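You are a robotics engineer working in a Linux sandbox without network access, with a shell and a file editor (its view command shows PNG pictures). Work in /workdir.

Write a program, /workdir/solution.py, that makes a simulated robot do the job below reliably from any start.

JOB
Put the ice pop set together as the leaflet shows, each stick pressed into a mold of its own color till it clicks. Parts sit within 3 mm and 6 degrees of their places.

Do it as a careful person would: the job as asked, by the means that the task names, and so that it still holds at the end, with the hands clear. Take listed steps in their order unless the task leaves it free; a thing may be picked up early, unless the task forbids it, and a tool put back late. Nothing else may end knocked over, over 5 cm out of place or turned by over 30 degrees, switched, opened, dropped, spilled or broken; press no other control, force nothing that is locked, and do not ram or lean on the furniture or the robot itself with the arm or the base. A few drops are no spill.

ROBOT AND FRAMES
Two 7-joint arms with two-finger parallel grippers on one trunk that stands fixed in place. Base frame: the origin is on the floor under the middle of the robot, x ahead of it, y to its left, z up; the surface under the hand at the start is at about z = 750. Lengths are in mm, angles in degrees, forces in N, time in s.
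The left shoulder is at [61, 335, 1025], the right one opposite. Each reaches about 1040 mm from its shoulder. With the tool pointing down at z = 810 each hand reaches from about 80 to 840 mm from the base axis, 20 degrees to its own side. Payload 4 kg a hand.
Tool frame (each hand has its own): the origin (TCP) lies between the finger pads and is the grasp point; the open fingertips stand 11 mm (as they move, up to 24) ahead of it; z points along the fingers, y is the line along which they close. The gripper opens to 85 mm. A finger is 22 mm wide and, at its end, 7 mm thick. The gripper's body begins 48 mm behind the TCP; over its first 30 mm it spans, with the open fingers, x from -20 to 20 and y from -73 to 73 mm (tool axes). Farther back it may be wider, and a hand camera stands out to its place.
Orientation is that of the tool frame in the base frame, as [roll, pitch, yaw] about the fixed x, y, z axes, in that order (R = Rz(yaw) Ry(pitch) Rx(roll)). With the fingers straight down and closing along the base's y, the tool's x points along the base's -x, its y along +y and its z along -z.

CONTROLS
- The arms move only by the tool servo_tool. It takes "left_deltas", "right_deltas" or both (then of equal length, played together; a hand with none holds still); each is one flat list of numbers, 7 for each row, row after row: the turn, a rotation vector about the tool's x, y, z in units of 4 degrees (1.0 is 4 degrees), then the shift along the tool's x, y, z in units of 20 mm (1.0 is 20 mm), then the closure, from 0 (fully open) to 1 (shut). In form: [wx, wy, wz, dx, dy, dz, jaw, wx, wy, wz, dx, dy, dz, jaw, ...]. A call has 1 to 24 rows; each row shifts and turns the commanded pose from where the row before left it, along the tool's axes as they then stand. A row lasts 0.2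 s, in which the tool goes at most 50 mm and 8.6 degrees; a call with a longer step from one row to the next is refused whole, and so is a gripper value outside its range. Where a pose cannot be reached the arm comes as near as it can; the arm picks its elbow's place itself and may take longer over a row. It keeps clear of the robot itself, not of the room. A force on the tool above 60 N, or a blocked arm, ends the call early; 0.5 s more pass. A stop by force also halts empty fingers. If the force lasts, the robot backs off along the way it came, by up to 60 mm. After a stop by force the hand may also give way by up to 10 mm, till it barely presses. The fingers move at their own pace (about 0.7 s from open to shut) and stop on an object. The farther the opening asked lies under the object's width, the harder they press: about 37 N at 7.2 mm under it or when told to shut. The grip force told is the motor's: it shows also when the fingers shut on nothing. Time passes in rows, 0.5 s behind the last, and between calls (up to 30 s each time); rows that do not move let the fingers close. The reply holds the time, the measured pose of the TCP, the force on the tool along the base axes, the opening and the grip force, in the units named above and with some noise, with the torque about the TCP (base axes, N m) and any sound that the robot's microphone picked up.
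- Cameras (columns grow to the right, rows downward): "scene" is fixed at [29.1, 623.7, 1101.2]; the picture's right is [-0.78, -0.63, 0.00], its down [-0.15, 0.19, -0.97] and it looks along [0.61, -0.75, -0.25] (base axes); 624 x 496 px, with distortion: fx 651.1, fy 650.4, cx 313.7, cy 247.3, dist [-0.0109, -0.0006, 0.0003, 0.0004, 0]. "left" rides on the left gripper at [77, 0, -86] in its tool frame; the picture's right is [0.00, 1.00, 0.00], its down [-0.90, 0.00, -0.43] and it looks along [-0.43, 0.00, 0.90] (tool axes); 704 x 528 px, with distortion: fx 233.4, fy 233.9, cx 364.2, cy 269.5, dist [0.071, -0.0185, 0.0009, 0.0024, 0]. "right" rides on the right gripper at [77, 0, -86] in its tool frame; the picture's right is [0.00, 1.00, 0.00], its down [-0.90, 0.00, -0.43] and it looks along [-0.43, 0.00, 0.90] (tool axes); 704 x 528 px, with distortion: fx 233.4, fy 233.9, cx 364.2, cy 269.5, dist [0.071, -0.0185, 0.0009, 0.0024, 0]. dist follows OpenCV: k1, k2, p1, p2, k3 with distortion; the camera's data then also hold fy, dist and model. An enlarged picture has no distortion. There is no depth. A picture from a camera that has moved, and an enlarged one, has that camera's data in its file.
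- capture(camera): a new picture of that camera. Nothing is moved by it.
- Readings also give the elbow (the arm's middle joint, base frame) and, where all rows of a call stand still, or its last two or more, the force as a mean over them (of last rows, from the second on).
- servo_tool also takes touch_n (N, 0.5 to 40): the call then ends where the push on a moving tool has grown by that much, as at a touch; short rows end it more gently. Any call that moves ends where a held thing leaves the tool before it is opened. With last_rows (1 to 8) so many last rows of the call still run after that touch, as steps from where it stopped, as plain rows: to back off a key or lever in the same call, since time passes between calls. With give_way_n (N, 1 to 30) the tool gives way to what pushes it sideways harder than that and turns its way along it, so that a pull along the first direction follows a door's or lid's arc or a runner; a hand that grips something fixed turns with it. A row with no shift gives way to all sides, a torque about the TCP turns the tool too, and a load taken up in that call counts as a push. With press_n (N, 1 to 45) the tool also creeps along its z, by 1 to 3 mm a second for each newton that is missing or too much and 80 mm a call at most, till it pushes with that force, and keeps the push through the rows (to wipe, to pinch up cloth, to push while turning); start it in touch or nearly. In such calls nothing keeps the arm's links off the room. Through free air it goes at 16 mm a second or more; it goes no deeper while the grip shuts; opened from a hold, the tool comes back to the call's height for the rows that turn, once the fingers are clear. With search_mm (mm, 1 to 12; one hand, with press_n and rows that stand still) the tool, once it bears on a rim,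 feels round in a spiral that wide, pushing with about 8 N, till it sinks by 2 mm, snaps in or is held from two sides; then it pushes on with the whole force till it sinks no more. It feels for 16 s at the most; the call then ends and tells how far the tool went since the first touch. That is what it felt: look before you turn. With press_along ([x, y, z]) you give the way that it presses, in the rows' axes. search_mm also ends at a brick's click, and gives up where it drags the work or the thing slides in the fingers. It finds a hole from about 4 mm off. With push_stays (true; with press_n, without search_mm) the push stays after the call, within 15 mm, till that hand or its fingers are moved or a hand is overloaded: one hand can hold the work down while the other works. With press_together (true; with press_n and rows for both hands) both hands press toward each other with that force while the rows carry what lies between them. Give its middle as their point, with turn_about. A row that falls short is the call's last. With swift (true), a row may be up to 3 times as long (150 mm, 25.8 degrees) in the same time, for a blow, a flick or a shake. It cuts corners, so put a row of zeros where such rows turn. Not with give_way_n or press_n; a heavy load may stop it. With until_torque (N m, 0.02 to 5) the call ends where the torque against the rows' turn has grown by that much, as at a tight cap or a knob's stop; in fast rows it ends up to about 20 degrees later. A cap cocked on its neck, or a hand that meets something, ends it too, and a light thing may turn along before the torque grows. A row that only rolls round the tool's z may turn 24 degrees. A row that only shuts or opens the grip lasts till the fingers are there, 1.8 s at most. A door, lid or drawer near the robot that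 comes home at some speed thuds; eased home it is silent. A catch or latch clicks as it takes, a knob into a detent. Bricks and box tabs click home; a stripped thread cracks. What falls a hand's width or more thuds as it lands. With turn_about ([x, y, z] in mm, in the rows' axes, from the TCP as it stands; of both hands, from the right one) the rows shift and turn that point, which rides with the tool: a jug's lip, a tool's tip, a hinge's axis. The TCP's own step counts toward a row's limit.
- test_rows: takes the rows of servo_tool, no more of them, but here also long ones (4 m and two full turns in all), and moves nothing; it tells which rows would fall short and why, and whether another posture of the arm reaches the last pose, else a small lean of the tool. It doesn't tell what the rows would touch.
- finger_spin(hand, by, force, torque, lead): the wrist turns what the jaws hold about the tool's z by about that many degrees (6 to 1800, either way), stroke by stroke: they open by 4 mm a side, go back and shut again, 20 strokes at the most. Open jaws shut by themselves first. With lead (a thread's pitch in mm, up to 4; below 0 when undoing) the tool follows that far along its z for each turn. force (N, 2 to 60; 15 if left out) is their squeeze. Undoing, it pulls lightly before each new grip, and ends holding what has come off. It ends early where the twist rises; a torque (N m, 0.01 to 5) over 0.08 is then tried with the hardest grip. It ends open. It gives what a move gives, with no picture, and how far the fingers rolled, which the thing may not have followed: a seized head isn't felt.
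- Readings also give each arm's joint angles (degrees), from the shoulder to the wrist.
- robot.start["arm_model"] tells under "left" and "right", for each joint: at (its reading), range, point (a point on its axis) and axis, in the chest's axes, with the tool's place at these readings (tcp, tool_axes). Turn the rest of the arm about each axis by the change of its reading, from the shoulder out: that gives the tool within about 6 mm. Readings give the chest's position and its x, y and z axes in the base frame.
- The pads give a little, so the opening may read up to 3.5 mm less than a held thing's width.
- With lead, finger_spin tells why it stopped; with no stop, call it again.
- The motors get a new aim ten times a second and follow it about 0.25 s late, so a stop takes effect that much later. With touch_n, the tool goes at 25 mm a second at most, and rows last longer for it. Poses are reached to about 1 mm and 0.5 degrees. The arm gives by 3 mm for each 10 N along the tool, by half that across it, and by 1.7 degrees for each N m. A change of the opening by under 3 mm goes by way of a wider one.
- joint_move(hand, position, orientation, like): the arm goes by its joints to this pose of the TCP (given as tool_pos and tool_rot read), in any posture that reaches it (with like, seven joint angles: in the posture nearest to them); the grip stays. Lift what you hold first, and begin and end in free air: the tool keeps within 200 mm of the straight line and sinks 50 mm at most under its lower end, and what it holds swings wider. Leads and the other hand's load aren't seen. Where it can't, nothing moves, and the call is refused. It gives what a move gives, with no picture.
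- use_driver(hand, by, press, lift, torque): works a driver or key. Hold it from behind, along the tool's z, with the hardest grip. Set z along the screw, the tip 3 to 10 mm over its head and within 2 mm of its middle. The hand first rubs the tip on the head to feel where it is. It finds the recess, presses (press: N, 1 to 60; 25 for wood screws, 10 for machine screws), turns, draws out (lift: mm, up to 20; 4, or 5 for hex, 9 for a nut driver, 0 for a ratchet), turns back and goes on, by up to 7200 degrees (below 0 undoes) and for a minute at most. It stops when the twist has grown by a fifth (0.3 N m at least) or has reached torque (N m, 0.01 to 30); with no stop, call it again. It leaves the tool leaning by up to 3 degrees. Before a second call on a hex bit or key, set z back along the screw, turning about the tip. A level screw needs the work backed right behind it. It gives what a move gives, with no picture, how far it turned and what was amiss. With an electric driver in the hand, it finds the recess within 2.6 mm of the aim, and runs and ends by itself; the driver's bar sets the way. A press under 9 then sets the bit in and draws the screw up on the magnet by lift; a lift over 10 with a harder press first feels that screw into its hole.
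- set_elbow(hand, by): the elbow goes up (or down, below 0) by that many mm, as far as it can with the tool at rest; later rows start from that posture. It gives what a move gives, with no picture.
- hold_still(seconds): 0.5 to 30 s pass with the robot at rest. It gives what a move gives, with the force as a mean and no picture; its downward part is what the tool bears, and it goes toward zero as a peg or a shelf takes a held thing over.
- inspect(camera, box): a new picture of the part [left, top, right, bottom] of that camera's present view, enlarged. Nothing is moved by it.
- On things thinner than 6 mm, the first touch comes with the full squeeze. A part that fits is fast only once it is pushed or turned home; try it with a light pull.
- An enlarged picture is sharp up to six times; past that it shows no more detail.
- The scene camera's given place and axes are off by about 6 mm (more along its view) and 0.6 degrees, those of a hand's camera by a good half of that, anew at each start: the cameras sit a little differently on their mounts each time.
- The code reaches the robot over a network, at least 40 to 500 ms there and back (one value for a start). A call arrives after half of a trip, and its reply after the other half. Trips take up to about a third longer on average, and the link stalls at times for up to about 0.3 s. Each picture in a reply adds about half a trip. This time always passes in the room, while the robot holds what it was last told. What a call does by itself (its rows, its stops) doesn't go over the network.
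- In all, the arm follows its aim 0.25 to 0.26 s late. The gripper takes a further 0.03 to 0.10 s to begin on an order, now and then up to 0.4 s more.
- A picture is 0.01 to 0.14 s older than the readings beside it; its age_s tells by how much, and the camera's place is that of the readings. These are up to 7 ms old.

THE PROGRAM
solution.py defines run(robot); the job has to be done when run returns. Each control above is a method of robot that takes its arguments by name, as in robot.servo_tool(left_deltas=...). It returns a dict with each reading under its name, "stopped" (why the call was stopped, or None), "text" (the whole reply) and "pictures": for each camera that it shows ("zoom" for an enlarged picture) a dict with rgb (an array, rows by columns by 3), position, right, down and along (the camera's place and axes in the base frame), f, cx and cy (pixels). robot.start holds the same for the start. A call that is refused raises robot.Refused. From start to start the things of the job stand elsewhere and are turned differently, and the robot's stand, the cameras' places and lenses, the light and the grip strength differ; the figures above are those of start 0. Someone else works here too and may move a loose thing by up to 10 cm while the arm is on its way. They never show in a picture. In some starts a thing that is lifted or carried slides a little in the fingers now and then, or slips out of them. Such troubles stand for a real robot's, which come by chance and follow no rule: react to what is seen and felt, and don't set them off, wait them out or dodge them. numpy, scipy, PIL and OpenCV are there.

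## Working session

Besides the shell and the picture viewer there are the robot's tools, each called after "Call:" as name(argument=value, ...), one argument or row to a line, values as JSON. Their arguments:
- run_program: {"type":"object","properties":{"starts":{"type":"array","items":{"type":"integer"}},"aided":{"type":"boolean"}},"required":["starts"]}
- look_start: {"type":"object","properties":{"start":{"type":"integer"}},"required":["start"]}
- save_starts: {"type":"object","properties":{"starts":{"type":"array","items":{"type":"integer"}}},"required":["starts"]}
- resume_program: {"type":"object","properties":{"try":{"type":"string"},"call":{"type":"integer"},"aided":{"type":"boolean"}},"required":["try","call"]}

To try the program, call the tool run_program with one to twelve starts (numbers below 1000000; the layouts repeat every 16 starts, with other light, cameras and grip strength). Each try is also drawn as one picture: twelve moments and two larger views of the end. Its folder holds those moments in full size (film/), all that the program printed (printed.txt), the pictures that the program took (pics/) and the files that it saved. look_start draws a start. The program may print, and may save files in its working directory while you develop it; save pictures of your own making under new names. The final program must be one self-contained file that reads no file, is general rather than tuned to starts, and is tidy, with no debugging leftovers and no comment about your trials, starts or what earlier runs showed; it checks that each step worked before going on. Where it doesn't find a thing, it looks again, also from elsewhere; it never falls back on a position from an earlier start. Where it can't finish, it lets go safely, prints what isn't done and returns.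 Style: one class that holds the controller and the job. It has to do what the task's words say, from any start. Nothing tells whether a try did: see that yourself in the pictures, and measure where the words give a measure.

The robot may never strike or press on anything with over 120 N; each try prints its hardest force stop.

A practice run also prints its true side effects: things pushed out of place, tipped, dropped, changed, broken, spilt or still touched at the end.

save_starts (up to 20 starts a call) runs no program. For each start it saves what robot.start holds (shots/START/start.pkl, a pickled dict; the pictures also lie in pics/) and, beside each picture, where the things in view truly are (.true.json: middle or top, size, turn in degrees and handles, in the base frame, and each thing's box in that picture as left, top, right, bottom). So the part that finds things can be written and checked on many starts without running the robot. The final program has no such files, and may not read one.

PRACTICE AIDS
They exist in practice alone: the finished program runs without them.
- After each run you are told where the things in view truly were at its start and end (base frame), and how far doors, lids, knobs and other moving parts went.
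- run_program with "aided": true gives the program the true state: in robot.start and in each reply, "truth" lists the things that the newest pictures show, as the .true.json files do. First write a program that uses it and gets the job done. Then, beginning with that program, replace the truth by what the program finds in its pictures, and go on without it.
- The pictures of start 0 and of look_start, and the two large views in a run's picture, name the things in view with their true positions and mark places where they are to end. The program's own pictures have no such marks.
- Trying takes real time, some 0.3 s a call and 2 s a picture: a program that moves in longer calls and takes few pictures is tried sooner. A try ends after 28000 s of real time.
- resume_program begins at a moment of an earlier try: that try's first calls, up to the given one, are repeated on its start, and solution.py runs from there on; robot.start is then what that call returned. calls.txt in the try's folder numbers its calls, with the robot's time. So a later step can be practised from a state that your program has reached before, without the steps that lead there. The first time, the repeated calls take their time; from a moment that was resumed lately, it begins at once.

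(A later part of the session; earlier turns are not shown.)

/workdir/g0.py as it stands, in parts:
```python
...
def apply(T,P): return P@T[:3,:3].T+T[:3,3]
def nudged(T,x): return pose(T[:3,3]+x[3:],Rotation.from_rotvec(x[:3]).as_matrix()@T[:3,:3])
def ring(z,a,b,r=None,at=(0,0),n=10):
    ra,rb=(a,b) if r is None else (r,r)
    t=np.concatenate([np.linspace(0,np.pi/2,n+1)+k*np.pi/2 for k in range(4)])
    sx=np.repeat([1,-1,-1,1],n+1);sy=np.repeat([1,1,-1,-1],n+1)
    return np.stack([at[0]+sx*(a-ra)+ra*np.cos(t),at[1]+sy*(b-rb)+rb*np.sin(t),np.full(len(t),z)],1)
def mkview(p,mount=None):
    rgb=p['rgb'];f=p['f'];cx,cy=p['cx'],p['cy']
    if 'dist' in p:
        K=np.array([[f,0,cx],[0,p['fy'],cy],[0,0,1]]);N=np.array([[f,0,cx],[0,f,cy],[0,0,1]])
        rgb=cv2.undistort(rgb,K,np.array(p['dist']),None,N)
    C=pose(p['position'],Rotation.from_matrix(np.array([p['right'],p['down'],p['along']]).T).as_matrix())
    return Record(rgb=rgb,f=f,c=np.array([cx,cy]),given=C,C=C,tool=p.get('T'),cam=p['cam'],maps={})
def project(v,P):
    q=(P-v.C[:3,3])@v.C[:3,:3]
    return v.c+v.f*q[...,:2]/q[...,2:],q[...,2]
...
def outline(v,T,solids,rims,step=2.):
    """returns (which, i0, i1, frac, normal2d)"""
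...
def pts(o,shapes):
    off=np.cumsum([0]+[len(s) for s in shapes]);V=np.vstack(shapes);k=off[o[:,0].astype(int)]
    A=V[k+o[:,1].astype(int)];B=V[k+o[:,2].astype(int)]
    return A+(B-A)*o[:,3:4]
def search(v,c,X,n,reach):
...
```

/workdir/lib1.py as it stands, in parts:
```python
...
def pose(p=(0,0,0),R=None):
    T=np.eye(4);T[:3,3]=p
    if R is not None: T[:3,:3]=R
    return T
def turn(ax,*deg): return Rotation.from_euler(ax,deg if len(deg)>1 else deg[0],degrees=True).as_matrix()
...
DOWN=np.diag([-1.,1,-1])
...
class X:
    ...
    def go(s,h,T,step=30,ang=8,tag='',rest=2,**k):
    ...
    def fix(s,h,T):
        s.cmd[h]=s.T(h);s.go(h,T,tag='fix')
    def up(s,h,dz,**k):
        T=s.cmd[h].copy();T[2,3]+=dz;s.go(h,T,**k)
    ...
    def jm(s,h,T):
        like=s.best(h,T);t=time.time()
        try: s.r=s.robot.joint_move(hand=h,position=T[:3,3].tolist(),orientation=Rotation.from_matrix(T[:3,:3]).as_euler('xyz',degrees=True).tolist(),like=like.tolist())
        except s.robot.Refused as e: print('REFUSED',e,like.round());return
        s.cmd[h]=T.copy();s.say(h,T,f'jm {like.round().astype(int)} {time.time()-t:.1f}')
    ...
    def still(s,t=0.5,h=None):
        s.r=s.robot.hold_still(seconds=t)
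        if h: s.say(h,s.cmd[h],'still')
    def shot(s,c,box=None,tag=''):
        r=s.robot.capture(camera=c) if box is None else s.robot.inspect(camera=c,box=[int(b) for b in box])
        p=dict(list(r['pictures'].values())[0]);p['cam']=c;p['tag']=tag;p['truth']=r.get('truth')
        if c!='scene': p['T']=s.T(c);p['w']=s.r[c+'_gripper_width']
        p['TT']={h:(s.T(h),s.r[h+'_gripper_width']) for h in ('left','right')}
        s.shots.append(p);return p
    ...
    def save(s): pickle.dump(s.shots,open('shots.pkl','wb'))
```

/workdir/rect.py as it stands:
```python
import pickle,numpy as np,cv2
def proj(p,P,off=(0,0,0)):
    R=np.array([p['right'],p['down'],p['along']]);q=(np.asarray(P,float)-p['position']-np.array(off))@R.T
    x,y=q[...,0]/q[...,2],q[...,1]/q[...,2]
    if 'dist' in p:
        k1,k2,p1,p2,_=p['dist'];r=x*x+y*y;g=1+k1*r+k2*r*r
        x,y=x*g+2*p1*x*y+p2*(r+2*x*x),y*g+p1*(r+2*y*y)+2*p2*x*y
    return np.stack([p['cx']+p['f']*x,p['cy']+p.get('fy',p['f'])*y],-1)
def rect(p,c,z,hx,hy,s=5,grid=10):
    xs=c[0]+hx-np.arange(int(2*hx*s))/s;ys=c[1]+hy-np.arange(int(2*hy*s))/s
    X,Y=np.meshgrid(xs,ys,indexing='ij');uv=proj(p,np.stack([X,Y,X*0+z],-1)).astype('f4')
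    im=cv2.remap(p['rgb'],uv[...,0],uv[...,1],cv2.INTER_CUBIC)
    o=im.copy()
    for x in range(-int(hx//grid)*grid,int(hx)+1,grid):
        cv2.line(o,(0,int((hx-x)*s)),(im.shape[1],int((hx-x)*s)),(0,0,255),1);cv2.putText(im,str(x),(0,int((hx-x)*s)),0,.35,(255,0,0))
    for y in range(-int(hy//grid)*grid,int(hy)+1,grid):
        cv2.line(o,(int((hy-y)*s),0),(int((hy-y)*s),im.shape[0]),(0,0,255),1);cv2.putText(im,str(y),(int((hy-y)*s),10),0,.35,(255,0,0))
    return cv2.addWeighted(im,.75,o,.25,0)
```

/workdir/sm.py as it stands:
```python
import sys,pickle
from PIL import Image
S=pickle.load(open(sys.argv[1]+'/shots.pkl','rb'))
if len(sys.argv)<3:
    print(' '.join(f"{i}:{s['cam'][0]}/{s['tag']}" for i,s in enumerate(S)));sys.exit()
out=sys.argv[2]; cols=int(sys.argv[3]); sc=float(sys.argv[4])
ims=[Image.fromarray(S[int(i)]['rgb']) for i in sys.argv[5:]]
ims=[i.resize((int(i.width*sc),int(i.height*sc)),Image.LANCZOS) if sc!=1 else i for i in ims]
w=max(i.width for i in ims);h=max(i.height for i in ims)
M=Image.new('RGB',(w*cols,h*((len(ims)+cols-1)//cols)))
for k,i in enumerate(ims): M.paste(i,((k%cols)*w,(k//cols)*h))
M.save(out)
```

Call:
run_program(
  starts=[0],
  aided=true,
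)

```text
start 0: the program ran to its end; ended at 115 s after 78 calls; force stops 0; side effects: none; picture: runs/004_start0/film.png
truly, at the start (base frame, mm): blue stand leg middle [693.0, 55.0, 804.0], turned -90.0 degrees; blue stand leg middle [693.0, -295.0, 804.0], turned -90.0 degrees; white rack plate middle [698.0, -120.0, 776.0], turned -90.0 degrees; red ice pop mold middle [628.0, 247.0, 805.0], turned 63.0 degrees; yellow ice pop mold middle [694.0, 100.0, 805.0], turned -161.0 degrees; green ice pop mold middle [396.0, 115.0, 763.0], turned 78.0 degrees; green ice pop mold middle [704.0, 170.0, 805.0], turned 135.0 degrees; red ice pop mold middle [530.0, 294.0, 805.0], turned -165.0 degrees; yellow ice pop mold middle [629.0, 146.0, 805.0], turned 92.0 degrees; red ice pop stick middle [525.0, -292.0, 779.0], turned -171.0 degrees; yellow ice pop stick middle [636.0, -350.0, 779.0], turned -112.0 degrees; green ice pop stick middle [421.0, -326.0, 767.0], turned -134.0 degrees; green ice pop stick middle [414.0, -91.0, 766.0], turned -56.0 degrees; red ice pop stick middle [387.0, -159.0, 766.0], turned -14.0 degrees; yellow ice pop stick middle [410.0, -464.0, 767.0], turned 2.0 degrees; ice pop stand foot middle [538.0, -120.0, 775.0], turned -90.0 degrees
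truly, at the end (base frame, mm): blue stand leg middle [538.0, -12.0, 810.0], turned -90.0 degrees; blue stand leg middle [538.0, -228.0, 810.0], turned -90.0 degrees; white rack plate middle [698.0, -120.0, 776.0], turned -90.0 degrees; red ice pop mold middle [628.0, 247.0, 805.0], turned 63.0 degrees; yellow ice pop mold middle [694.0, 100.0, 805.0], turned -162.0 degrees; green ice pop mold middle [396.0, 115.0, 763.0], turned 78.0 degrees; green ice pop mold middle [704.0, 170.0, 805.0], turned 135.0 degrees; red ice pop mold middle [530.0, 294.0, 805.0], turned -165.0 degrees; yellow ice pop mold middle [629.0, 146.0, 805.0], turned 92.0 degrees; red ice pop stick middle [525.0, -292.0, 779.0], turned -171.0 degrees; yellow ice pop stick middle [636.0, -350.0, 779.0], turned -112.0 degrees; green ice pop stick middle [421.0, -326.0, 767.0], turned -134.0 degrees; green ice pop stick middle [414.0, -91.0, 766.0], turned -57.0 degrees; red ice pop stick middle [387.0, -159.0, 766.0], turned -14.0 degrees; yellow ice pop stick middle [410.0, -464.0, 767.0], turned 2.0 degrees; ice pop stand foot middle [538.0, -120.0, 775.0], turned -90.0 degrees
1  36  28  82 147] F [0.0, -0.1, 0.09] w 8.2 36.7  
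 l 95.9 [693.2, 55.8, 899.5] err [ 0.2  0.8 -0.5] [-0.   0.2  0.2] q [ 18  66 -30  26  27  91 149] F [-0.02, 0.34, -0.05] w 8.2 36.9  
 l 98.4 [537.7, -12.1, 879.5] err [-0.3 -0.1 -0.5] [-0.   0.2  0.2] q [ 20  50 -32  68  26  69 128] F [-0.5, -0.26, -0.18] w 8.2 37.1  
fix l 99.7 [538.5, -12.2, 875.2] err [ 0.5 -0.2  0.2] [-0.1 -0.3 -0.1] q [ 20  50 -32  68  26  68 128] F [0.1, -0.2, -0.31] w 8.2 36.5  
touch l 102.0 [537.8, -12.6, 863.1] err [-0.2 -0.6 23.1] [-0.1 -0.2 -0.1] q [ 20  51 -32  69  26  67 127] F [-0.2, 1.0, -0.4] w 8.2 36.9 ["stopped in row 7 (left hand): the force on the tool changed by as much as was asked; the commanded pose now lies on the row's line, as far along as the tool got"] stopped in row 7 (left hand): the force on the tool changed by as much as was asked; the commanded pose now lies on the row's line, as far along as the tool got
still l 103.1 [537.8, -12.7, 863.1] err [ 0.  -0.1  0. ] [0. 0. 0.] q [ 20  51 -32  69  26  67 127] F [-0.02, 0.33, -0.06] w 8.2 36.8  
search l 106.5 [538.0, -11.8, 845.7] err [  0.2   0.8 -17.4] [0.2 0.5 0.2] q [ 20  52 -31  70  27  65 127] F [-2.06, 1.37, 6.1] w 8.2 37.2 ['the left tool went since the first touch: [0.0, 0.9, -17.6]', 'stopped in row 3 (left hand): it sank and bears again, or is held from two sides; the commanded pose is now the measured one'] stopped in row 3 (left hand): it sank and bears again, or is held from two sides; the commanded pose is now the measured one
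still l 107.6 [537.9, -11.9, 845.7] err [-0.1 -0.1  0. ] [ 0.  -0.1 -0. ] q [ 20  52 -31  70  27  65 127] F [-0.83, 0.27, 0.78] w 8.2 37.0  
grip l 108.8 [537.9, -12.0, 845.6]  q [ 20  52 -31  70  27  65 127] F [-0.04, 0.07, -0.06] w 26.1 0.1  
 l 110.7 [536.6, -11.4, 944.5] err [-1.4  0.4 -1.2] [ 0.  -0.1 -0. ] q [ 21  47 -34  62  24  78 130] F [0.18, 0.33, 0.47] w 26.1 0.0  
[{'name': 'blue stand leg', 'centre': [538.0, -12.0, 810.0], 'size': [8.0, 50.0, 84.0], 'yaw': -90.0, 'tilt': 0, 'foot_top_z': [768.0, 852.0]}, {'name': 'blue stand leg', 'centre': [538.0, -228.0, 810.0], 'size': [8.0, 50.0, 84.0], 'yaw': -90.0, 'tilt': 0, 'foot_top_z': [768.0, 852.0]}, {'name': 'ice pop stand foot', 'centre': [538.0, -120.0, 775.0], 'size': [250.0, 125.0, 26.0], 'yaw': -90.0, 'tilt': 0, 'foot_top_z': [762.0, 788.0]}]
jm [-48  30 -82  92  29  84 144] 4.9 l 114.5 [449.8, 299.5, 1050.0] err [-0.2 -0.5  0. ] [ 0. -0. -0.] q [-46  31 -80  91  30  84 144] F [0.1, 0.5, 0.3] w 26.1 0.0
```

```bash
cd /workdir; cut -c1-200 runs/004_start0/printed.txt | head -36 | grep -v '^still'; R=runs/004_start0; python3 sm.py $R; cat > gr.py <<'E'
from rect import *
S=pickle.load(open('runs/004_start0/shots.pkl','rb'))
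def side(p,ax,u0,u1,z0,z1,s,off=0,grid=10):
    from g0 import pose,Rotation
    M=pose([75.7,-2.1,-84],Rotation.from_matrix(np.array([[0,1,0],[-.902,0,-.431],[-.431,0,.902]]).T).as_matrix());C=p['T']@M
    p=dict(p,position=C[:3,3],right=C[:3,0],down=C[:3,1],along=C[:3,2])
    T=p['TT']['right'][0];us=u0+np.arange(int((u1-u0)*s))/s;zs=z0+np.arange(int((z1-z0)*s))/s
    Z,U=np.meshgrid(zs,us,indexing='ij');P=np.zeros(Z.shape+(3,));P[...,2]=Z;P[...,ax]=U;P[...,1-ax]=off
    uv=proj(p,P@T[:3,:3].T+T[:3,3]).astype('f4');im=cv2.remap(p['rgb'],uv[...,0],uv[...,1],cv2.INTER_CUBIC)
    im=(255*(im/255)**.6).astype('u1');o=im.copy()
    for z in range(z0,z1,grid): cv2.line(o,(0,int((z-z0)*s)),(9999,int((z-z0)*s)),(0,255,255));cv2.putText(im,str(z),(0,int((z-z0)*s)),0,.35,(255,0,0))
    for u in range(u0,u1,grid): cv2.line(o,(int((u-u0)*s),0),(int((u-u0)*s),9999),(0,255,255));cv2.putText(im,str(u),(int((u-u0)*s),10),0,.33,(255,0,0))
    return cv2.addWeighted(im,.8,o,.2,0)
if __name__=='__main__':
    cv2.imwrite('v/a.png',np.hstack([side(S[0],0,-100,120,-220,40,3,grid=20),side(S[2],1,-100,100,-220,40,3,grid=20)])[...,::-1])
    cv2.imwrite('v/b.png',np.hstack([side(S[i],1,0,80,-80,30,4.5) for i in (3,7,9,13)])[...,::-1])
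E
python3 gr.py
```

```text
jm [ -9  30 -58  90  26  75 127] 1.9 r 2.1 [449.9, -120.1, 1000.2] err [-0.1 -0.1  0.2] [-0.   0.1 -0. ] q [ -7  31 -57  88  27  75 127] F [0.9, 0.0, -0.5] w 85.2 0.1  
jm [-26  37 -16 114 -66  75 148] 4.0 l 8.8 [450.1, 130.1, 1009.8] err [ 0.1  0.1 -0.2] [-0.  -0.1 -0. ] q [-27  38 -18 114 -66  74 148] F [0.0, 0.3, -0.6] w 85.4 0.0  
jm [ -9  30 -58  90  26  75  37] 5.3 r 15.5 [450.0, -120.3, 1000.0] err [ 0.  -0.3  0. ] [-0.1  0.1  0.1] q [ -7  31 -55  88  26  75  38] F [0.3, 0.0, 0.5] w 85.2 0.1  
grip r 17.6 [450.0, -120.3, 1000.0]  q [ -7  31 -55  88  26  75  38] F [0.09, -0.14, -0.17] w 85.2 0.1  
grip r 20.3 [450.0, -120.3, 1000.0]  q [ -7  31 -55  88  26  75  38] F [0.23, -0.01, -0.08] w 59.2 0.0  
grip r 22.8 [450.0, -120.3, 1000.0]  q [ -7  31 -55  88  26  75  38] F [0.1, 0.03, 0.09] w 42.4 0.1  
grip r 25.3 [450.0, -120.3, 1000.0]  q [ -7  31 -55  88  26  75  38] F [0.04, 0.05, 0.06] w 25.2 0.1  
grip r 27.8 [450.0, -120.3, 1000.0]  q [ -7  31 -55  88  26  75  38] F [-0.1, 0.02, 0.18] w 13.2 0.1  
grip r 30.3 [450.0, -120.3, 1000.0]  q [ -7  31 -55  88  26  75  38] F [-0.21, -0.24, 0.22] w 0.1 27.6  
jm [-45  24 -72  92  23  81 151] 6.6 l 37.3 [450.2, 300.3, 1050.1] err [0.2 0.3 0.1] [-0.2 -0.1  0.1] q [-43  25 -70  91  24  81 151] F [0.4, 0.4, 0.0] w 85.4 0.0  
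grip r 38.3 [450.0, -120.2, 1000.0]  q [ -7  31 -55  88  26  75  38] F [0.07, -0.05, 0.07] w 25.7 0.1  
jm [-15  59 -58  49  47  90 155] 5.8 r 45.1 [692.8, -294.9, 929.7] err [-0.2  0.1 -0.3] [ 0.1  0.3 -0.2] q [-14  60 -56  48  45  89 156] F [0.1, -0.2, 0.5] w 25.7 0.0  
 r 48.2 [695.5, -293.8, 842.4] err [2.5 1.2 2.4] [ 0.1  0.3 -0.2] q [-15  65 -53  55  47  79 153] F [0.09, 0.48, -0.4] w 25.7 0.2  
grip r 49.4 [695.5, -293.9, 842.5]  q [-15  65 -53  55  47  79 153] F [-0.13, -0.16, 0.11] w 8.0 36.6  
 r 51.2 [694.4, -295.0, 901.3] err [1.4 0.  1.3] [ 0.1  0.3 -0.2] q [-14  61 -54  50  45  85 156] F [-0.1, -0.07, 0.2] w 8.0 36.6  
 r 53.9 [536.6, -227.6, 879.7] err [-1.4  0.4 -0.3] [-0.1 -0.   0.2] q [-20  48 -58  91  43  66 132] F [-0.57, 0.63, -0.38] w 8.0 35.8  
fix r 55.1 [538.9, -227.9, 874.5] err [ 0.9  0.1 -0.5] [-0.1  0.  -0.3] q [-20  48 -58  91  44  66 132] F [0.23, -0.17, -0.32] w 8.0 36.7  
touch r 58.4 [540.0, -227.8, 848.6] err [2.  0.2 8.6] [-0.  -0.1 -0.3] q [-19  50 -56  92  46  63 131] F [-0.1, 1.5, 1.1] w 8.0 37.1 ["stopped in row 12 (right hand): the force on the tool changed by 
search r 76.7 [539.7, -226.8, 848.3] err [-0.3  1.  -0.3] [-0.7 -0.   1.3] q [-18  50 -55  92  46  63 132] F [0.14, 0.5, 7.77] w 8.0 36.8 ['the right tool went since the first touch: [-0.2, 1.1, -0.2]
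grip r 79.6 [539.8, -227.0, 848.4]  q [-18  50 -55  92  45  63 132] F [-0.3, 0.02, 0.02] w 26.0 0.1  
 r 81.5 [537.5, -224.9, 944.7] err [-2.2  1.9 -3.6] [ 0.8 -0.1 -0.2] q [-21  43 -60  85  38  74 137] F [-0.07, -0.25, 0.18] w 26.0 0.1  
[{'name': 'blue stand leg', 'centre': [693.0, 55.0, 804.0], 'size': [8.0, 50.0, 84.0], 'yaw': -90.0, 'tilt': 0, 'foot_top_z': [762.0, 846.0]}, {'name': 'blue stand leg', 'centre': [538.0, -228.0, 810.
jm [-56  36 -91  92  36  89 144] 2.8 r 83.9 [449.7, -350.0, 1050.5] err [-0.3  0.   0.5] [ 0.  -0.  -0.1] q [-54  37 -88  91  37  88 145] F [-0.5, -0.3, -0.1] w 26.0 0.0  
grip l 85.3 [450.0, 300.0, 1049.9]  q [-43  25 -70  91  24  81 151] F [-0.01, -0.13, -0.13] w 25.1 0.0  
jm [ 18  65 -32  21  29  97 150] 5.2 l 89.2 [693.0, 54.4, 929.5] err [ 0.  -0.6 -0.5] [-0.2 -0.   0.2] q [ 18  66 -34  21  31  96 150] F [0.4, -0.2, -0.3] w 25.1 0.0  
 l 92.4 [692.2, 57.3, 839.5] err [-0.8  2.3 -0.5] [-0.3 -0.   0.2] q [ 16  67 -30  36  28  82 147] F [0.13, -0.18, -0.25] w 25.1 0.1  
grip l 94.0 [692.1, 57.0, 839.5]  q [ 16  67 -31  36  28  82 147] F [0.0, -0.1, 0.09] w 8.2 36.7  
 l 95.9 [693.2, 55.8, 899.5] err [ 0.2  0.8 -0.5] [-0.   0.2  0.2] q [ 18  66 -30  26  27  91 149] F [-0.02, 0.34, -0.05] w 8.2 36.9  
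 l 98.4 [537.7, -12.1, 879.5] err [-0.3 -0.1 -0.5] [-0.   0.2  0.2] q [ 20  50 -32  68  26  69 128] F [-0.5, -0.26, -0.18] w 8.2 37.1  
0:l/g 1:l/g 2:l/g 3:l/g 4:r/self 5:l/g 6:r/self 7:l/g 8:r/self 9:l/g 10:r/self 11:l/g 12:r/self 13:l/g 14:r/self 15:l/g 16:r/held 17:r/held 18:r/over 19:s/ 20:s/ 21:r/done 22:l/held 23:l/held 24:l/over 25:s/ 26:s/ 27:l/done
```

View /workdir/v/a.png

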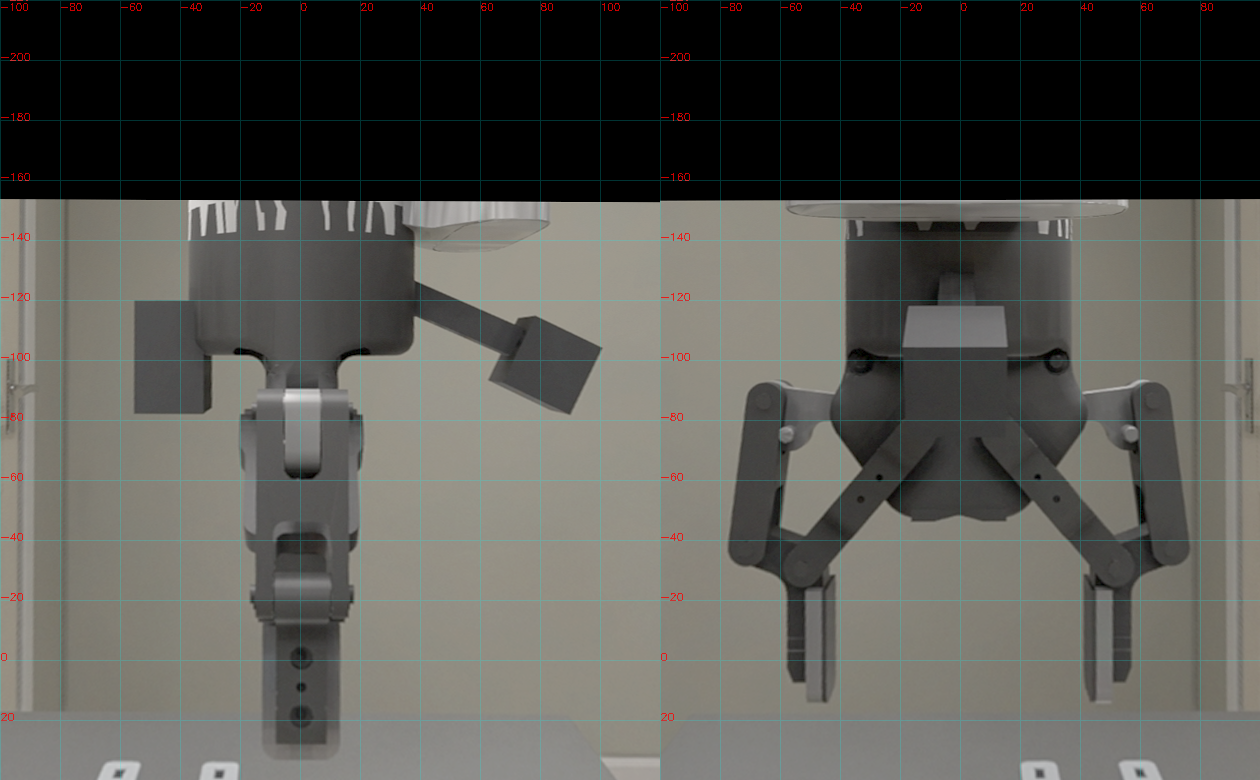

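View /workdir/v/b.png

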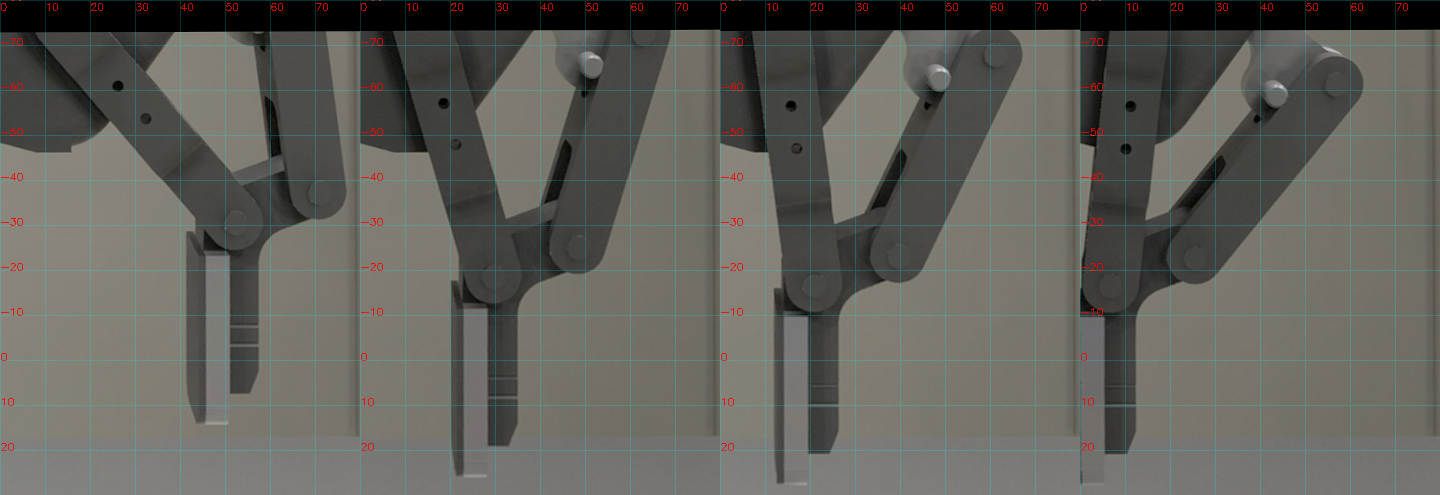

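```bash
cd /workdir; cat lib1.py > solution.py; cat >> solution.py <<'E'
def run(robot):
    x=X(robot)
    try: exp(x)
    finally: x.save()
def exp(x):
    h='right'
    for p in ([693,-295,1030],[538,-228,1030]):
        x.jm(h,pose(p,DOWN))
        for dz,st in ((-10,5),(-10,5),(-20,5),(-40,20),(-40,20),(40,20),(40,20),(-80,4)): x.up(h,dz,step=st,tag=f'{dz}/{st}')
        x.still(2,h)
        T=x.cmd[h].copy()
        for i in range(3): x.fix(h,T)
        x.up(h,-20,step=5,tag='-20')
        T=x.cmd[h].copy();x.jm(h,T);x.up(h,-20,step=5,tag='-20 after jm')
        x.up(h,10,step=5,tag='+10');x.up(h,-10,step=5,tag='-10')
        T=x.cmd[h].copy()
        for d in ([.5,0,0],[.5,0,0],[.5,0,0],[-1,0,0],[0,.5,0],[0,.5,0],[0,-1,0]):
            T[:3,3]+=d;x.go(h,T,tag=str(d))
E
```

```text
(no output)
```

Call:
run_program(
  starts=[0],
  aided=true,
)

```text
start 0: the program ran to its end; ended at 81 s after 50 calls; force stops 0; side effects: none; picture: runs/005_start0/film.png
truly, at the start (base frame, mm): blue stand leg middle [693.0, 55.0, 804.0], turned -90.0 degrees; blue stand leg middle [693.0, -295.0, 804.0], turned -90.0 degrees; white rack plate middle [698.0, -120.0, 776.0], turned -90.0 degrees; red ice pop mold middle [628.0, 247.0, 805.0], turned 63.0 degrees; yellow ice pop mold middle [694.0, 100.0, 805.0], turned -161.0 degrees; green ice pop mold middle [396.0, 115.0, 763.0], turned 78.0 degrees; green ice pop mold middle [704.0, 170.0, 805.0], turned 135.0 degrees; red ice pop mold middle [530.0, 294.0, 805.0], turned -165.0 degrees; yellow ice pop mold middle [629.0, 146.0, 805.0], turned 92.0 degrees; red ice pop stick middle [525.0, -292.0, 779.0], turned -171.0 degrees; yellow ice pop stick middle [636.0, -350.0, 779.0], turned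 -112.0 degrees; green ice pop stick middle [421.0, -326.0, 767.0], turned -134.0 degrees; green ice pop stick middle [414.0, -91.0, 766.0], turned -56.0 degrees; red ice pop stick middle [387.0, -159.0, 766.0], turned -14.0 degrees; yellow ice pop stick middle [410.0, -464.0, 767.0], turned 2.0 degrees; ice pop stand foot middle [538.0, -120.0, 775.0], turned -90.0 degrees
truly, at the end (base frame, mm): blue stand leg middle [693.0, 55.0, 804.0], turned -90.0 degrees; blue stand leg middle [693.0, -295.0, 804.0], turned -90.0 degrees; white rack plate middle [698.0, -120.0, 776.0], turned -90.0 degrees; red ice pop mold middle [628.0, 247.0, 805.0], turned 63.0 degrees; yellow ice pop mold middle [694.0, 100.0, 805.0], turned -161.0 degrees; green ice pop mold middle [396.0, 115.0, 763.0], turned 78.0 degrees; green ice pop mold middle [704.0, 170.0, 805.0], turned 135.0 degrees; red ice pop mold middle [530.0, 294.0, 805.0], turned -165.0 degrees; yellow ice pop mold middle [629.0, 146.0, 805.0], turned 92.0 degrees; red ice pop stick middle [525.0, -292.0, 779.0], turned -171.0 degrees; yellow ice pop stick middle [636.0, -350.0, 779.0], turned -112.0 degrees; green ice pop stick middle [421.0, -326.0, 767.0], turned -134.0 degrees; green ice pop stick middle [414.0, -91.0, 766.0], turned -56.0 degrees; red ice pop stick middle [387.0, -159.0, 766.0], turned -14.0 degrees; yellow ice pop stick middle [410.0, -464.0, 767.0], turned 2.0 degrees; ice pop stand foot middle [538.0, -120.0, 775.0], turned -90.0 degrees
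[-0.5  0.1  0.7] [0.  0.  0.1] q [-16  35 -50  80  27  76 146] F [-0.25, 0.0, 0.48] w 85.2 0.0  
-80/4 r 58.5 [538.5, -227.7, 910.6] err [0.5 0.3 0.6] [0.  0.  0.1] q [-16  40 -47  88  31  65 142] F [0.17, 0.11, -0.1] w 85.2 0.1  
still r 61.1 [538.5, -227.7, 910.7] err [0.5 0.3 0.7] [0.  0.  0.1] q [-16  40 -47  88  31  65 142] F [0.11, 0.2, -0.19] w 85.2 0.0  
fix r 62.3 [538.1, -228.6, 909.4] err [ 0.1 -0.6 -0.6] [0.  0.  0.1] q [-16  40 -47  89  31  65 142] F [0.13, -0.08, -0.25] w 85.2 0.1  
fix r 63.5 [538.1, -228.6, 909.4] err [ 0.1 -0.6 -0.6] [0.  0.  0.1] q [-16  40 -47  89  31  65 142] F [0.17, 0.08, 0.27] w 85.2 0.0  
fix r 64.8 [538.3, -227.0, 910.5] err [0.3 1.  0.5] [ 0.  -0.  -0.4] q [-15  40 -47  89  31  65 142] F [0.03, 0.27, -0.13] w 85.2 0.0  
-20 r 66.6 [537.4, -226.1, 891.2] err [-0.6  1.9  1.2] [ 0.  -0.  -0.4] q [-15  41 -46  90  32  62 140] F [0.35, -0.1, -0.54] w 85.2 0.1  
jm [-16  40 -47  91  32  62 141] 1.1 r 67.4 [537.9, -228.4, 890.7] err [-0.1 -0.4  0.7] [0.  0.  0.1] q [-15  42 -46  90  32  62 141] F [0.5, 0.3, -0.2] w 85.2 0.1  
-20 after jm r 69.2 [537.5, -227.6, 870.2] err [-0.5  0.4  0.2] [0.  0.  0.1] q [-14  43 -45  92  34  60 140] F [-0.16, -0.12, -0.41] w 85.2 0.1  
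+10 r 70.7 [537.4, -227.7, 880.0] err [-0.6  0.3  0. ] [0.  0.  0.1] q [-15  42 -45  91  33  61 140] F [0.23, -0.35, 0.02] w 85.2 0.1  
-10 r 72.1 [537.2, -226.6, 869.0] err [-0.8  1.4 -1. ] [0.  0.  0.1] q [-14  43 -45  92  34  59 140] F [0.09, 0.0, 0.1] w 85.2 0.0  
[0.5, 0, 0] r 73.3 [537.8, -227.7, 870.3] err [-0.7  0.3  0.3] [0.  0.  0.1] q [-14  43 -45  92  34  60 140] F [-0.02, 0.09, 0.41] w 85.2 0.2  
[0.5, 0, 0] r 74.5 [537.8, -227.6, 870.2] err [-1.2  0.4  0.2] [0.  0.  0.1] q [-14  43 -45  92  34  60 140] F [-0.23, -0.06, -0.15] w 85.2 0.1  
[0.5, 0, 0] r 75.8 [539.0, -227.5, 869.7] err [-0.5  0.5 -0.3] [0.  0.  0.1] q [-14  43 -45  92  34  60 140] F [-0.06, -0.08, -0.39] w 85.2 0.0  
[-1, 0, 0] r 77.0 [538.3, -226.8, 870.0] err [-0.2  1.2  0. ] [0.  0.  0.1] q [-14  43 -45  92  34  60 140] F [0.03, 0.09, 0.06] w 85.2 0.0  
[0, 0.5, 0] r 78.2 [538.3, -226.8, 869.9] err [-0.2  0.7 -0.1] [0.  0.  0.1] q [-14  43 -45  92  34  60 140] F [0.04, 0.1, 0.26] w 85.2 0.0  
[0, 0.5, 0] r 79.4 [538.3, -226.8, 869.9] err [-0.2  0.2 -0.1] [0.  0.  0.1] q [-14  43 -45  92  34  60 140] F [-0.05, 0.2, 0.06] w 85.2 0.1  
[0, -1, 0] r 80.7 [538.3, -228.1, 868.9] err [-0.2 -0.1 -1.1] [0.  0.  0.1] q [-14  43 -45  92  34  59 140] F [-0.17, -0.15, 0.0] w 85.2 0.2
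```

```bash
cd /workdir; sed 's/ F .*//' runs/005_start0/printed.txt | head -34
```

```text
jm [ -9  55 -56  32  45 104 163] 4.1 r 3.4 [693.0, -294.6, 1029.5] err [ 0.   0.4 -0.5] [-0.1 -0.1 -0.2] q [ -8  57 -56  31  46 104 162]
-10/5 r 4.8 [693.1, -295.6, 1020.8] err [ 0.1 -0.6  0.8] [-0.1 -0.1 -0.2] q [-10  57 -57  33  46 102 162]
-10/5 r 6.2 [693.0, -295.1, 1010.0] err [ 0.  -0.1  0. ] [-0.1 -0.1 -0.2] q [-10  57 -57  35  45 100 161]
-20/5 r 8.1 [694.0, -294.8, 990.7] err [1.  0.2 0.7] [-0.1 -0.1 -0.2] q [-11  57 -56  39  45  97 159]
-40/20 r 9.5 [693.4, -295.1, 949.6] err [ 0.4 -0.1 -0.4] [-0.1 -0.1 -0.2] q [-13  59 -56  46  45  91 157]
-40/20 r 10.9 [692.9, -294.3, 908.9] err [-0.1  0.7 -1.1] [-0.1 -0.1 -0.2] q [-15  60 -55  51  46  86 155]
40/20 r 12.3 [692.2, -293.1, 950.4] err [-0.8  1.9  0.4] [-0.1 -0.1 -0.2] q [-13  58 -55  46  44  91 157]
40/20 r 13.7 [693.8, -293.2, 991.4] err [0.8 1.8 1.4] [-0.1 -0.1 -0.2] q [-11  57 -55  39  44  97 160]
-80/4 r 18.8 [693.3, -295.9, 910.4] err [ 0.3 -0.9  0.4] [-0.1 -0.1 -0.2] q [-15  60 -55  50  46  86 155]
still r 21.4 [693.3, -295.8, 910.4] err [ 0.3 -0.8  0.4] [-0.1 -0.1 -0.2] q [-15  60 -55  50  46  86 155]
fix r 22.6 [692.8, -294.4, 909.6] err [-0.2  0.6 -0.4] [0.2 0.1 0.2] q [-15  60 -55  50  46  86 156]
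fix r 23.8 [693.3, -295.2, 909.4] err [ 0.3 -0.2 -0.6] [0.2 0.1 0.2] q [-15  61 -55  50  46  86 156]
fix r 25.1 [693.9, -294.5, 910.7] err [0.9 0.5 0.7] [-0.2 -0.3 -0.3] q [-14  60 -55  50  46  86 155]
-20 r 26.9 [692.9, -294.5, 889.9] err [-0.1  0.5 -0.1] [-0.2 -0.2 -0.3] q [-15  61 -54  53  46  83 154]
jm [-17  61 -58  54  48  85 153] 0.9 r 27.7 [693.3, -294.9, 890.1] err [0.3 0.1 0.1] [0.1 0.  0.2] q [-15  62 -55  52  46  84 155]
-20 after jm r 29.5 [693.1, -295.2, 869.5] err [ 0.1 -0.2 -0.5] [ 0.  -0.1  0.1] q [-16  62 -54  54  46  81 154]
+10 r 30.9 [691.2, -295.1, 880.4] err [-1.8 -0.1  0.4] [ 0.  -0.1  0.1] q [-16  62 -54  54  46  82 154]
-10 r 32.4 [692.0, -295.2, 870.6] err [-1.  -0.2  0.6] [ 0.  -0.1  0.1] q [-16  62 -54  55  46  81 154]
[0.5, 0, 0] r 33.6 [692.6, -296.0, 870.8] err [-0.9 -1.   0.8] [ 0.  -0.1  0.1] q [-16  62 -54  54  46  81 154]
[0.5, 0, 0] r 34.8 [693.7, -295.5, 869.8] err [-0.3 -0.5 -0.2] [ 0.  -0.1  0.1] q [-15  62 -54  54  46  81 154]
[0.5, 0, 0] r 36.0 [695.0, -295.7, 869.9] err [ 0.5 -0.7 -0.1] [ 0.  -0.1  0.1] q [-15  63 -54  54  46  81 154]
[-1, 0, 0] r 37.3 [693.5, -295.5, 870.1] err [ 0.  -0.5  0.1] [ 0.  -0.1  0.1] q [-15  62 -54  54  46  81 154]
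[0, 0.5, 0] r 38.5 [693.5, -295.5, 870.0] err [ 0. -1.  0.] [ 0.  -0.1  0.1] q [-15  62 -54  54  46  81 154]
[0, 0.5, 0] r 39.7 [694.1, -294.9, 869.8] err [ 0.6 -0.9 -0.2] [ 0.  -0.1  0.1] q [-15  63 -54  54  46  81 154]
[0, -1, 0] r 40.9 [693.5, -295.6, 869.9] err [ 0.  -0.6 -0.1] [ 0.  -0.1  0.1] q [-15  62 -54  54  46  81 154]
jm [-17  33 -51  76  25  83 147] 2.6 r 43.1 [537.7, -228.2, 1030.1] err [-0.3 -0.2  0.1] [0.1 0.1 0.1] q [-16  34 -51  75  26  83 148]
-10/5 r 44.5 [538.3, -227.7, 1021.0] err [0.3 0.3 1. ] [0.  0.  0.1] q [-16  34 -50  76  26  81 147]
-10/5 r 45.9 [538.4, -227.2, 1010.2] err [0.4 0.8 0.2] [0.  0.  0.1] q [-16  35 -50  78  26  80 147]
-20/5 r 47.7 [538.1, -228.3, 990.1] err [ 0.1 -0.3  0.1] [0.  0.  0.1] q [-16  36 -50  80  27  76 146]
-40/20 r 49.2 [538.0, -228.1, 951.3] err [ 0.  -0.1  1.3] [0.  0.  0.1] q [-16  38 -48  85  29  71 144]
-40/20 r 50.6 [537.8, -228.5, 912.6] err [-0.2 -0.5  2.6] [0.  0.  0.1] q [-16  40 -47  88  31  65 142]
40/20 r 52.0 [536.8, -227.6, 952.9] err [-1.2  0.4  2.9] [0.  0.  0.1] q [-16  37 -49  85  29  71 144]
40/20 r 53.4 [537.5, -227.9, 990.7] err [-0.5  0.1  0.7] [0.  0.  0.1] q [-16  35 -50  80  27  76 146]
-80/4 r 58.5 [538.5, -227.7, 910.6] err [0.5 0.3 0.6] [0.  0.  0.1] q [-16  40 -47  88  31  65 142]
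```

```bash
cd /workdir; cat lib1.py > solution.py; cat >> solution.py <<'E'
def run(robot):
    x=X(robot)
    try: exp(x)
    finally: x.save()
def exp(x):
    h='right';x.jm('left',pose([400,400,1050],DOWN))
    def s(tag):
        p=x.shot(h,[140,30,590,330],tag);p['cmd']=x.cmd[h].copy();p['q']=x.r[h+'_joint angles']
    x.jm(h,pose([660,-120,930],turn('z',-180)@DOWN));x.still()
    x.jm(h,pose([700,-120,930],DOWN));x.still();s('jm')
    for dz,st in ((-10,5),(-40,20),(40,20),(-40,4),(10,5),(-10,5)): x.up(h,dz,step=st,tag=f'{dz}/{st}');s(f'{dz}/{st}')
    T=x.cmd[h].copy()
    for d in ([.5,0,0],[.5,0,0],[.5,0,0],[-1,0,0],[0,.5,0],[0,.5,0],[0,-1,0],[0,0,0],[0,0,0]):
        T[:3,3]+=d;x.go(h,T,tag=str(d));s(str(d))
    for i in range(4):
        T[:3,:3]=turn('z',.2)@T[:3,:3];x.go(h,T);s('rz')
    x.jm(h,T);x.still();s('jm')
    for i in range(3):
        T[2,3]-=5;x.jm(h,T);x.still();s('jm-5')
E
cat > chk.py <<'E'
from g0 import *
import sys
np.set_printoptions(suppress=True,linewidth=200,precision=2,sign=' ',floatmode='fixed')
S=pickle.load(open(sys.argv[1]+'/shots.pkl','rb'))
ri=[ring(-8,122.5,57.5,18)]+[ring(-8.8,21.8,13.1,at=(x*64,y*32))[::-1] for x in(-1,0,1) for y in(-1,1)]+[ring(-8.8,4.5,12.5,.1,at=(x*108,0),n=1)[::-1] for x in(-1,1)]
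M0=pose([77,0,-86],Rotation.from_matrix(np.array([[0,1,0],[-.902,0,-.431],[-.431,0,.902]]).T).as_matrix())
M=pose([77.8,-.25,-93.4],Rotation.from_rotvec([0,.16,.05],degrees=True).as_matrix()@M0[:3,:3]);P=pose([698,-120,776],turn('z',-90))
for p in S:
    v=mkview(p);T=p['T']
    for reach in (3,1.5,1):
        v.C=T@M;o=outline(v,P,[],ri);X=apply(P,pts(o,ri));q,ok=search(v,'white',X,o[:,4:],reach)
        def res(x):
            v.C=nudged(T,x)@M;u,z=project(v,X[ok]);return ((u-q[ok])*o[ok,4:]).sum(1)*z/v.f
        r=least_squares(res,np.zeros(6),loss='cauchy',f_scale=.2,x_scale='jac');T=nudged(T,r.x)
    c=p['cmd'];f=lambda A:(A[:3,3]-c[:3,3],Rotation.from_matrix(A[:3,:3]@c[:3,:3].T).as_rotvec(degrees=True))
    print(f"{p['tag']:12s} read",*f(p['T']),'seen',*f(T),'given',*f(v.given@np.linalg.inv(M0)))
E
```

```text
(no output)
```

Call:
run_program(
  starts=[0],
  aided=true,
)

```text
start 0: the program ran to its end; ended at 65 s after 56 calls; force stops 0; side effects: none; picture: runs/006_start0/film.png
truly, at the start (base frame, mm): blue stand leg middle [693.0, 55.0, 804.0], turned -90.0 degrees; blue stand leg middle [693.0, -295.0, 804.0], turned -90.0 degrees; white rack plate middle [698.0, -120.0, 776.0], turned -90.0 degrees; red ice pop mold middle [628.0, 247.0, 805.0], turned 63.0 degrees; yellow ice pop mold middle [694.0, 100.0, 805.0], turned -161.0 degrees; green ice pop mold middle [396.0, 115.0, 763.0], turned 78.0 degrees; green ice pop mold middle [704.0, 170.0, 805.0], turned 135.0 degrees; red ice pop mold middle [530.0, 294.0, 805.0], turned -165.0 degrees; yellow ice pop mold middle [629.0, 146.0, 805.0], turned 92.0 degrees; red ice pop stick middle [525.0, -292.0, 779.0], turned -171.0 degrees; yellow ice pop stick middle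 [636.0, -350.0, 779.0], turned -112.0 degrees; green ice pop stick middle [421.0, -326.0, 767.0], turned -134.0 degrees; green ice pop stick middle [414.0, -91.0, 766.0], turned -56.0 degrees; red ice pop stick middle [387.0, -159.0, 766.0], turned -14.0 degrees; yellow ice pop stick middle [410.0, -464.0, 767.0], turned 2.0 degrees; ice pop stand foot middle [538.0, -120.0, 775.0], turned -90.0 degrees
truly, at the end (base frame, mm): blue stand leg middle [693.0, 55.0, 804.0], turned -90.0 degrees; blue stand leg middle [693.0, -295.0, 804.0], turned -90.0 degrees; white rack plate middle [698.0, -120.0, 776.0], turned -90.0 degrees; red ice pop mold middle [628.0, 247.0, 805.0], turned 63.0 degrees; yellow ice pop mold middle [694.0, 100.0, 805.0], turned -161.0 degrees; green ice pop mold middle [396.0, 115.0, 763.0], turned 78.0 degrees; green ice pop mold middle [704.0, 170.0, 805.0], turned 135.0 degrees; red ice pop mold middle [530.0, 294.0, 805.0], turned -165.0 degrees; yellow ice pop mold middle [629.0, 146.0, 805.0], turned 92.0 degrees; red ice pop stick middle [525.0, -292.0, 779.0], turned -171.0 degrees; yellow ice pop stick middle [636.0, -350.0, 779.0], turned -112.0 degrees; green ice pop stick middle [421.0, -326.0, 767.0], turned -134.0 degrees; green ice pop stick middle [414.0, -91.0, 766.0], turned -56.0 degrees; red ice pop stick middle [387.0, -159.0, 766.0], turned -14.0 degrees; yellow ice pop stick middle [410.0, -464.0, 767.0], turned 2.0 degrees; grey prep board middle [613.0, -120.0, 779.0], turned -90.0 degrees
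9.9, -119.7, 880.4] err [-0.6  0.3  0.4] [ 0.1 -0.  -0.2] q [  9  63 -33  38  29  84 151] F [0.21, 0.02, 0.16] w 85.2 0.0  
[0.5, 0, 0] r 40.2 [700.9, -119.1, 880.3] err [-0.1  0.9  0.3] [ 0.1 -0.  -0.2] q [  9  63 -33  38  29  84 151] F [-0.14, -0.09, 0.24] w 85.2 0.1  
[0.5, 0, 0] r 41.6 [701.0, -119.1, 880.4] err [-0.5  0.9  0.4] [ 0.1 -0.  -0.2] q [  9  63 -33  38  29  84 151] F [-0.13, -0.13, -0.15] w 85.2 0.0  
[-1, 0, 0] r 43.0 [700.2, -119.5, 880.5] err [-0.3  0.5  0.5] [ 0.1 -0.  -0.2] q [  9  63 -33  38  29  84 151] F [-0.13, -0.01, 0.18] w 85.2 0.1  
[0, 0.5, 0] r 44.4 [701.3, -118.9, 879.6] err [ 0.8  0.6 -0.4] [ 0.1 -0.  -0.2] q [  9  63 -33  38  29  84 151] F [0.03, 0.21, -0.12] w 85.2 0.0  
[0, 0.5, 0] r 45.8 [701.4, -118.9, 879.8] err [ 0.9  0.1 -0.2] [ 0.1 -0.  -0.2] q [  9  63 -33  38  29  84 151] F [-0.22, -0.06, -0.34] w 85.2 0.0  
[0, -1, 0] r 47.2 [701.3, -120.2, 879.4] err [ 0.8 -0.2 -0.6] [ 0.1 -0.  -0.2] q [  9  63 -33  38  29  84 151] F [0.09, 0.1, -0.08] w 85.2 0.0  
[0, 0, 0] r 48.6 [701.3, -120.1, 879.4] err [ 0.8 -0.1 -0.6] [ 0.1 -0.  -0.2] q [  9  63 -33  38  29  84 151] F [-0.13, -0.06, 0.06] w 85.2 0.0  
[0, 0, 0] r 50.0 [701.3, -120.1, 879.4] err [ 0.8 -0.1 -0.6] [ 0.1 -0.  -0.2] q [  9  63 -33  38  29  84 151] F [-0.01, 0.03, -0.26] w 85.2 0.1  
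 r 51.4 [700.5, -120.7, 879.4] err [ 0.  -0.7 -0.6] [0.1 0.  0.1] q [  9  63 -33  38  29  84 152] F [-0.02, -0.2, 0.31] w 85.2 0.0  
 r 52.8 [700.4, -120.7, 879.2] err [-0.1 -0.7 -0.8] [ 0.1  0.  -0.1] q [  9  63 -33  38  29  84 152] F [-0.08, -0.07, 0.29] w 85.2 0.0  
 r 54.3 [700.5, -120.7, 879.2] err [ 0.  -0.7 -0.8] [ 0.1  0.  -0.3] q [  9  63 -33  38  29  84 152] F [0.06, -0.02, 0.14] w 85.2 0.1  
 r 55.9 [700.4, -120.7, 879.2] err [-0.1 -0.7 -0.8] [0.1 0.  0. ] q [  9  63 -33  38  29  84 152] F [0.0, 0.1, -0.03] w 85.2 0.1  
jm [  9  62 -33  39  29  84 152] 0.9 r 57.0 [700.4, -120.4, 880.0] err [-0.1 -0.4  0. ] [0.1 0.  0. ] q [  9  63 -33  38  29  84 152] F [0.0, 0.6, 0.4] w 85.2 0.0  
jm [  9  62 -33  40  29  84 151] 1.1 r 59.1 [700.5, -120.5, 875.1] err [ 0.  -0.5  0.1] [0.1 0.  0. ] q [  9  63 -33  39  29  83 152] F [-1.2, 0.6, -0.4] w 85.2 0.0  
jm [  9  63 -33  40  29  83 151] 1.2 r 61.2 [700.6, -120.2, 870.1] err [ 0.1 -0.2  0.1] [0.1 0.  0. ] q [  9  63 -33  39  29  83 152] F [0.5, -0.6, 0.0] w 85.2 0.0  
jm [  9  63 -33  41  30  82 151] 1.2 r 63.4 [700.5, -119.9, 865.2] err [0.  0.1 0.2] [0.1 0.  0. ] q [  9  64 -33  40  29  82 152] F [-0.5, -0.4, 0.1] w 85.2 0.0
```

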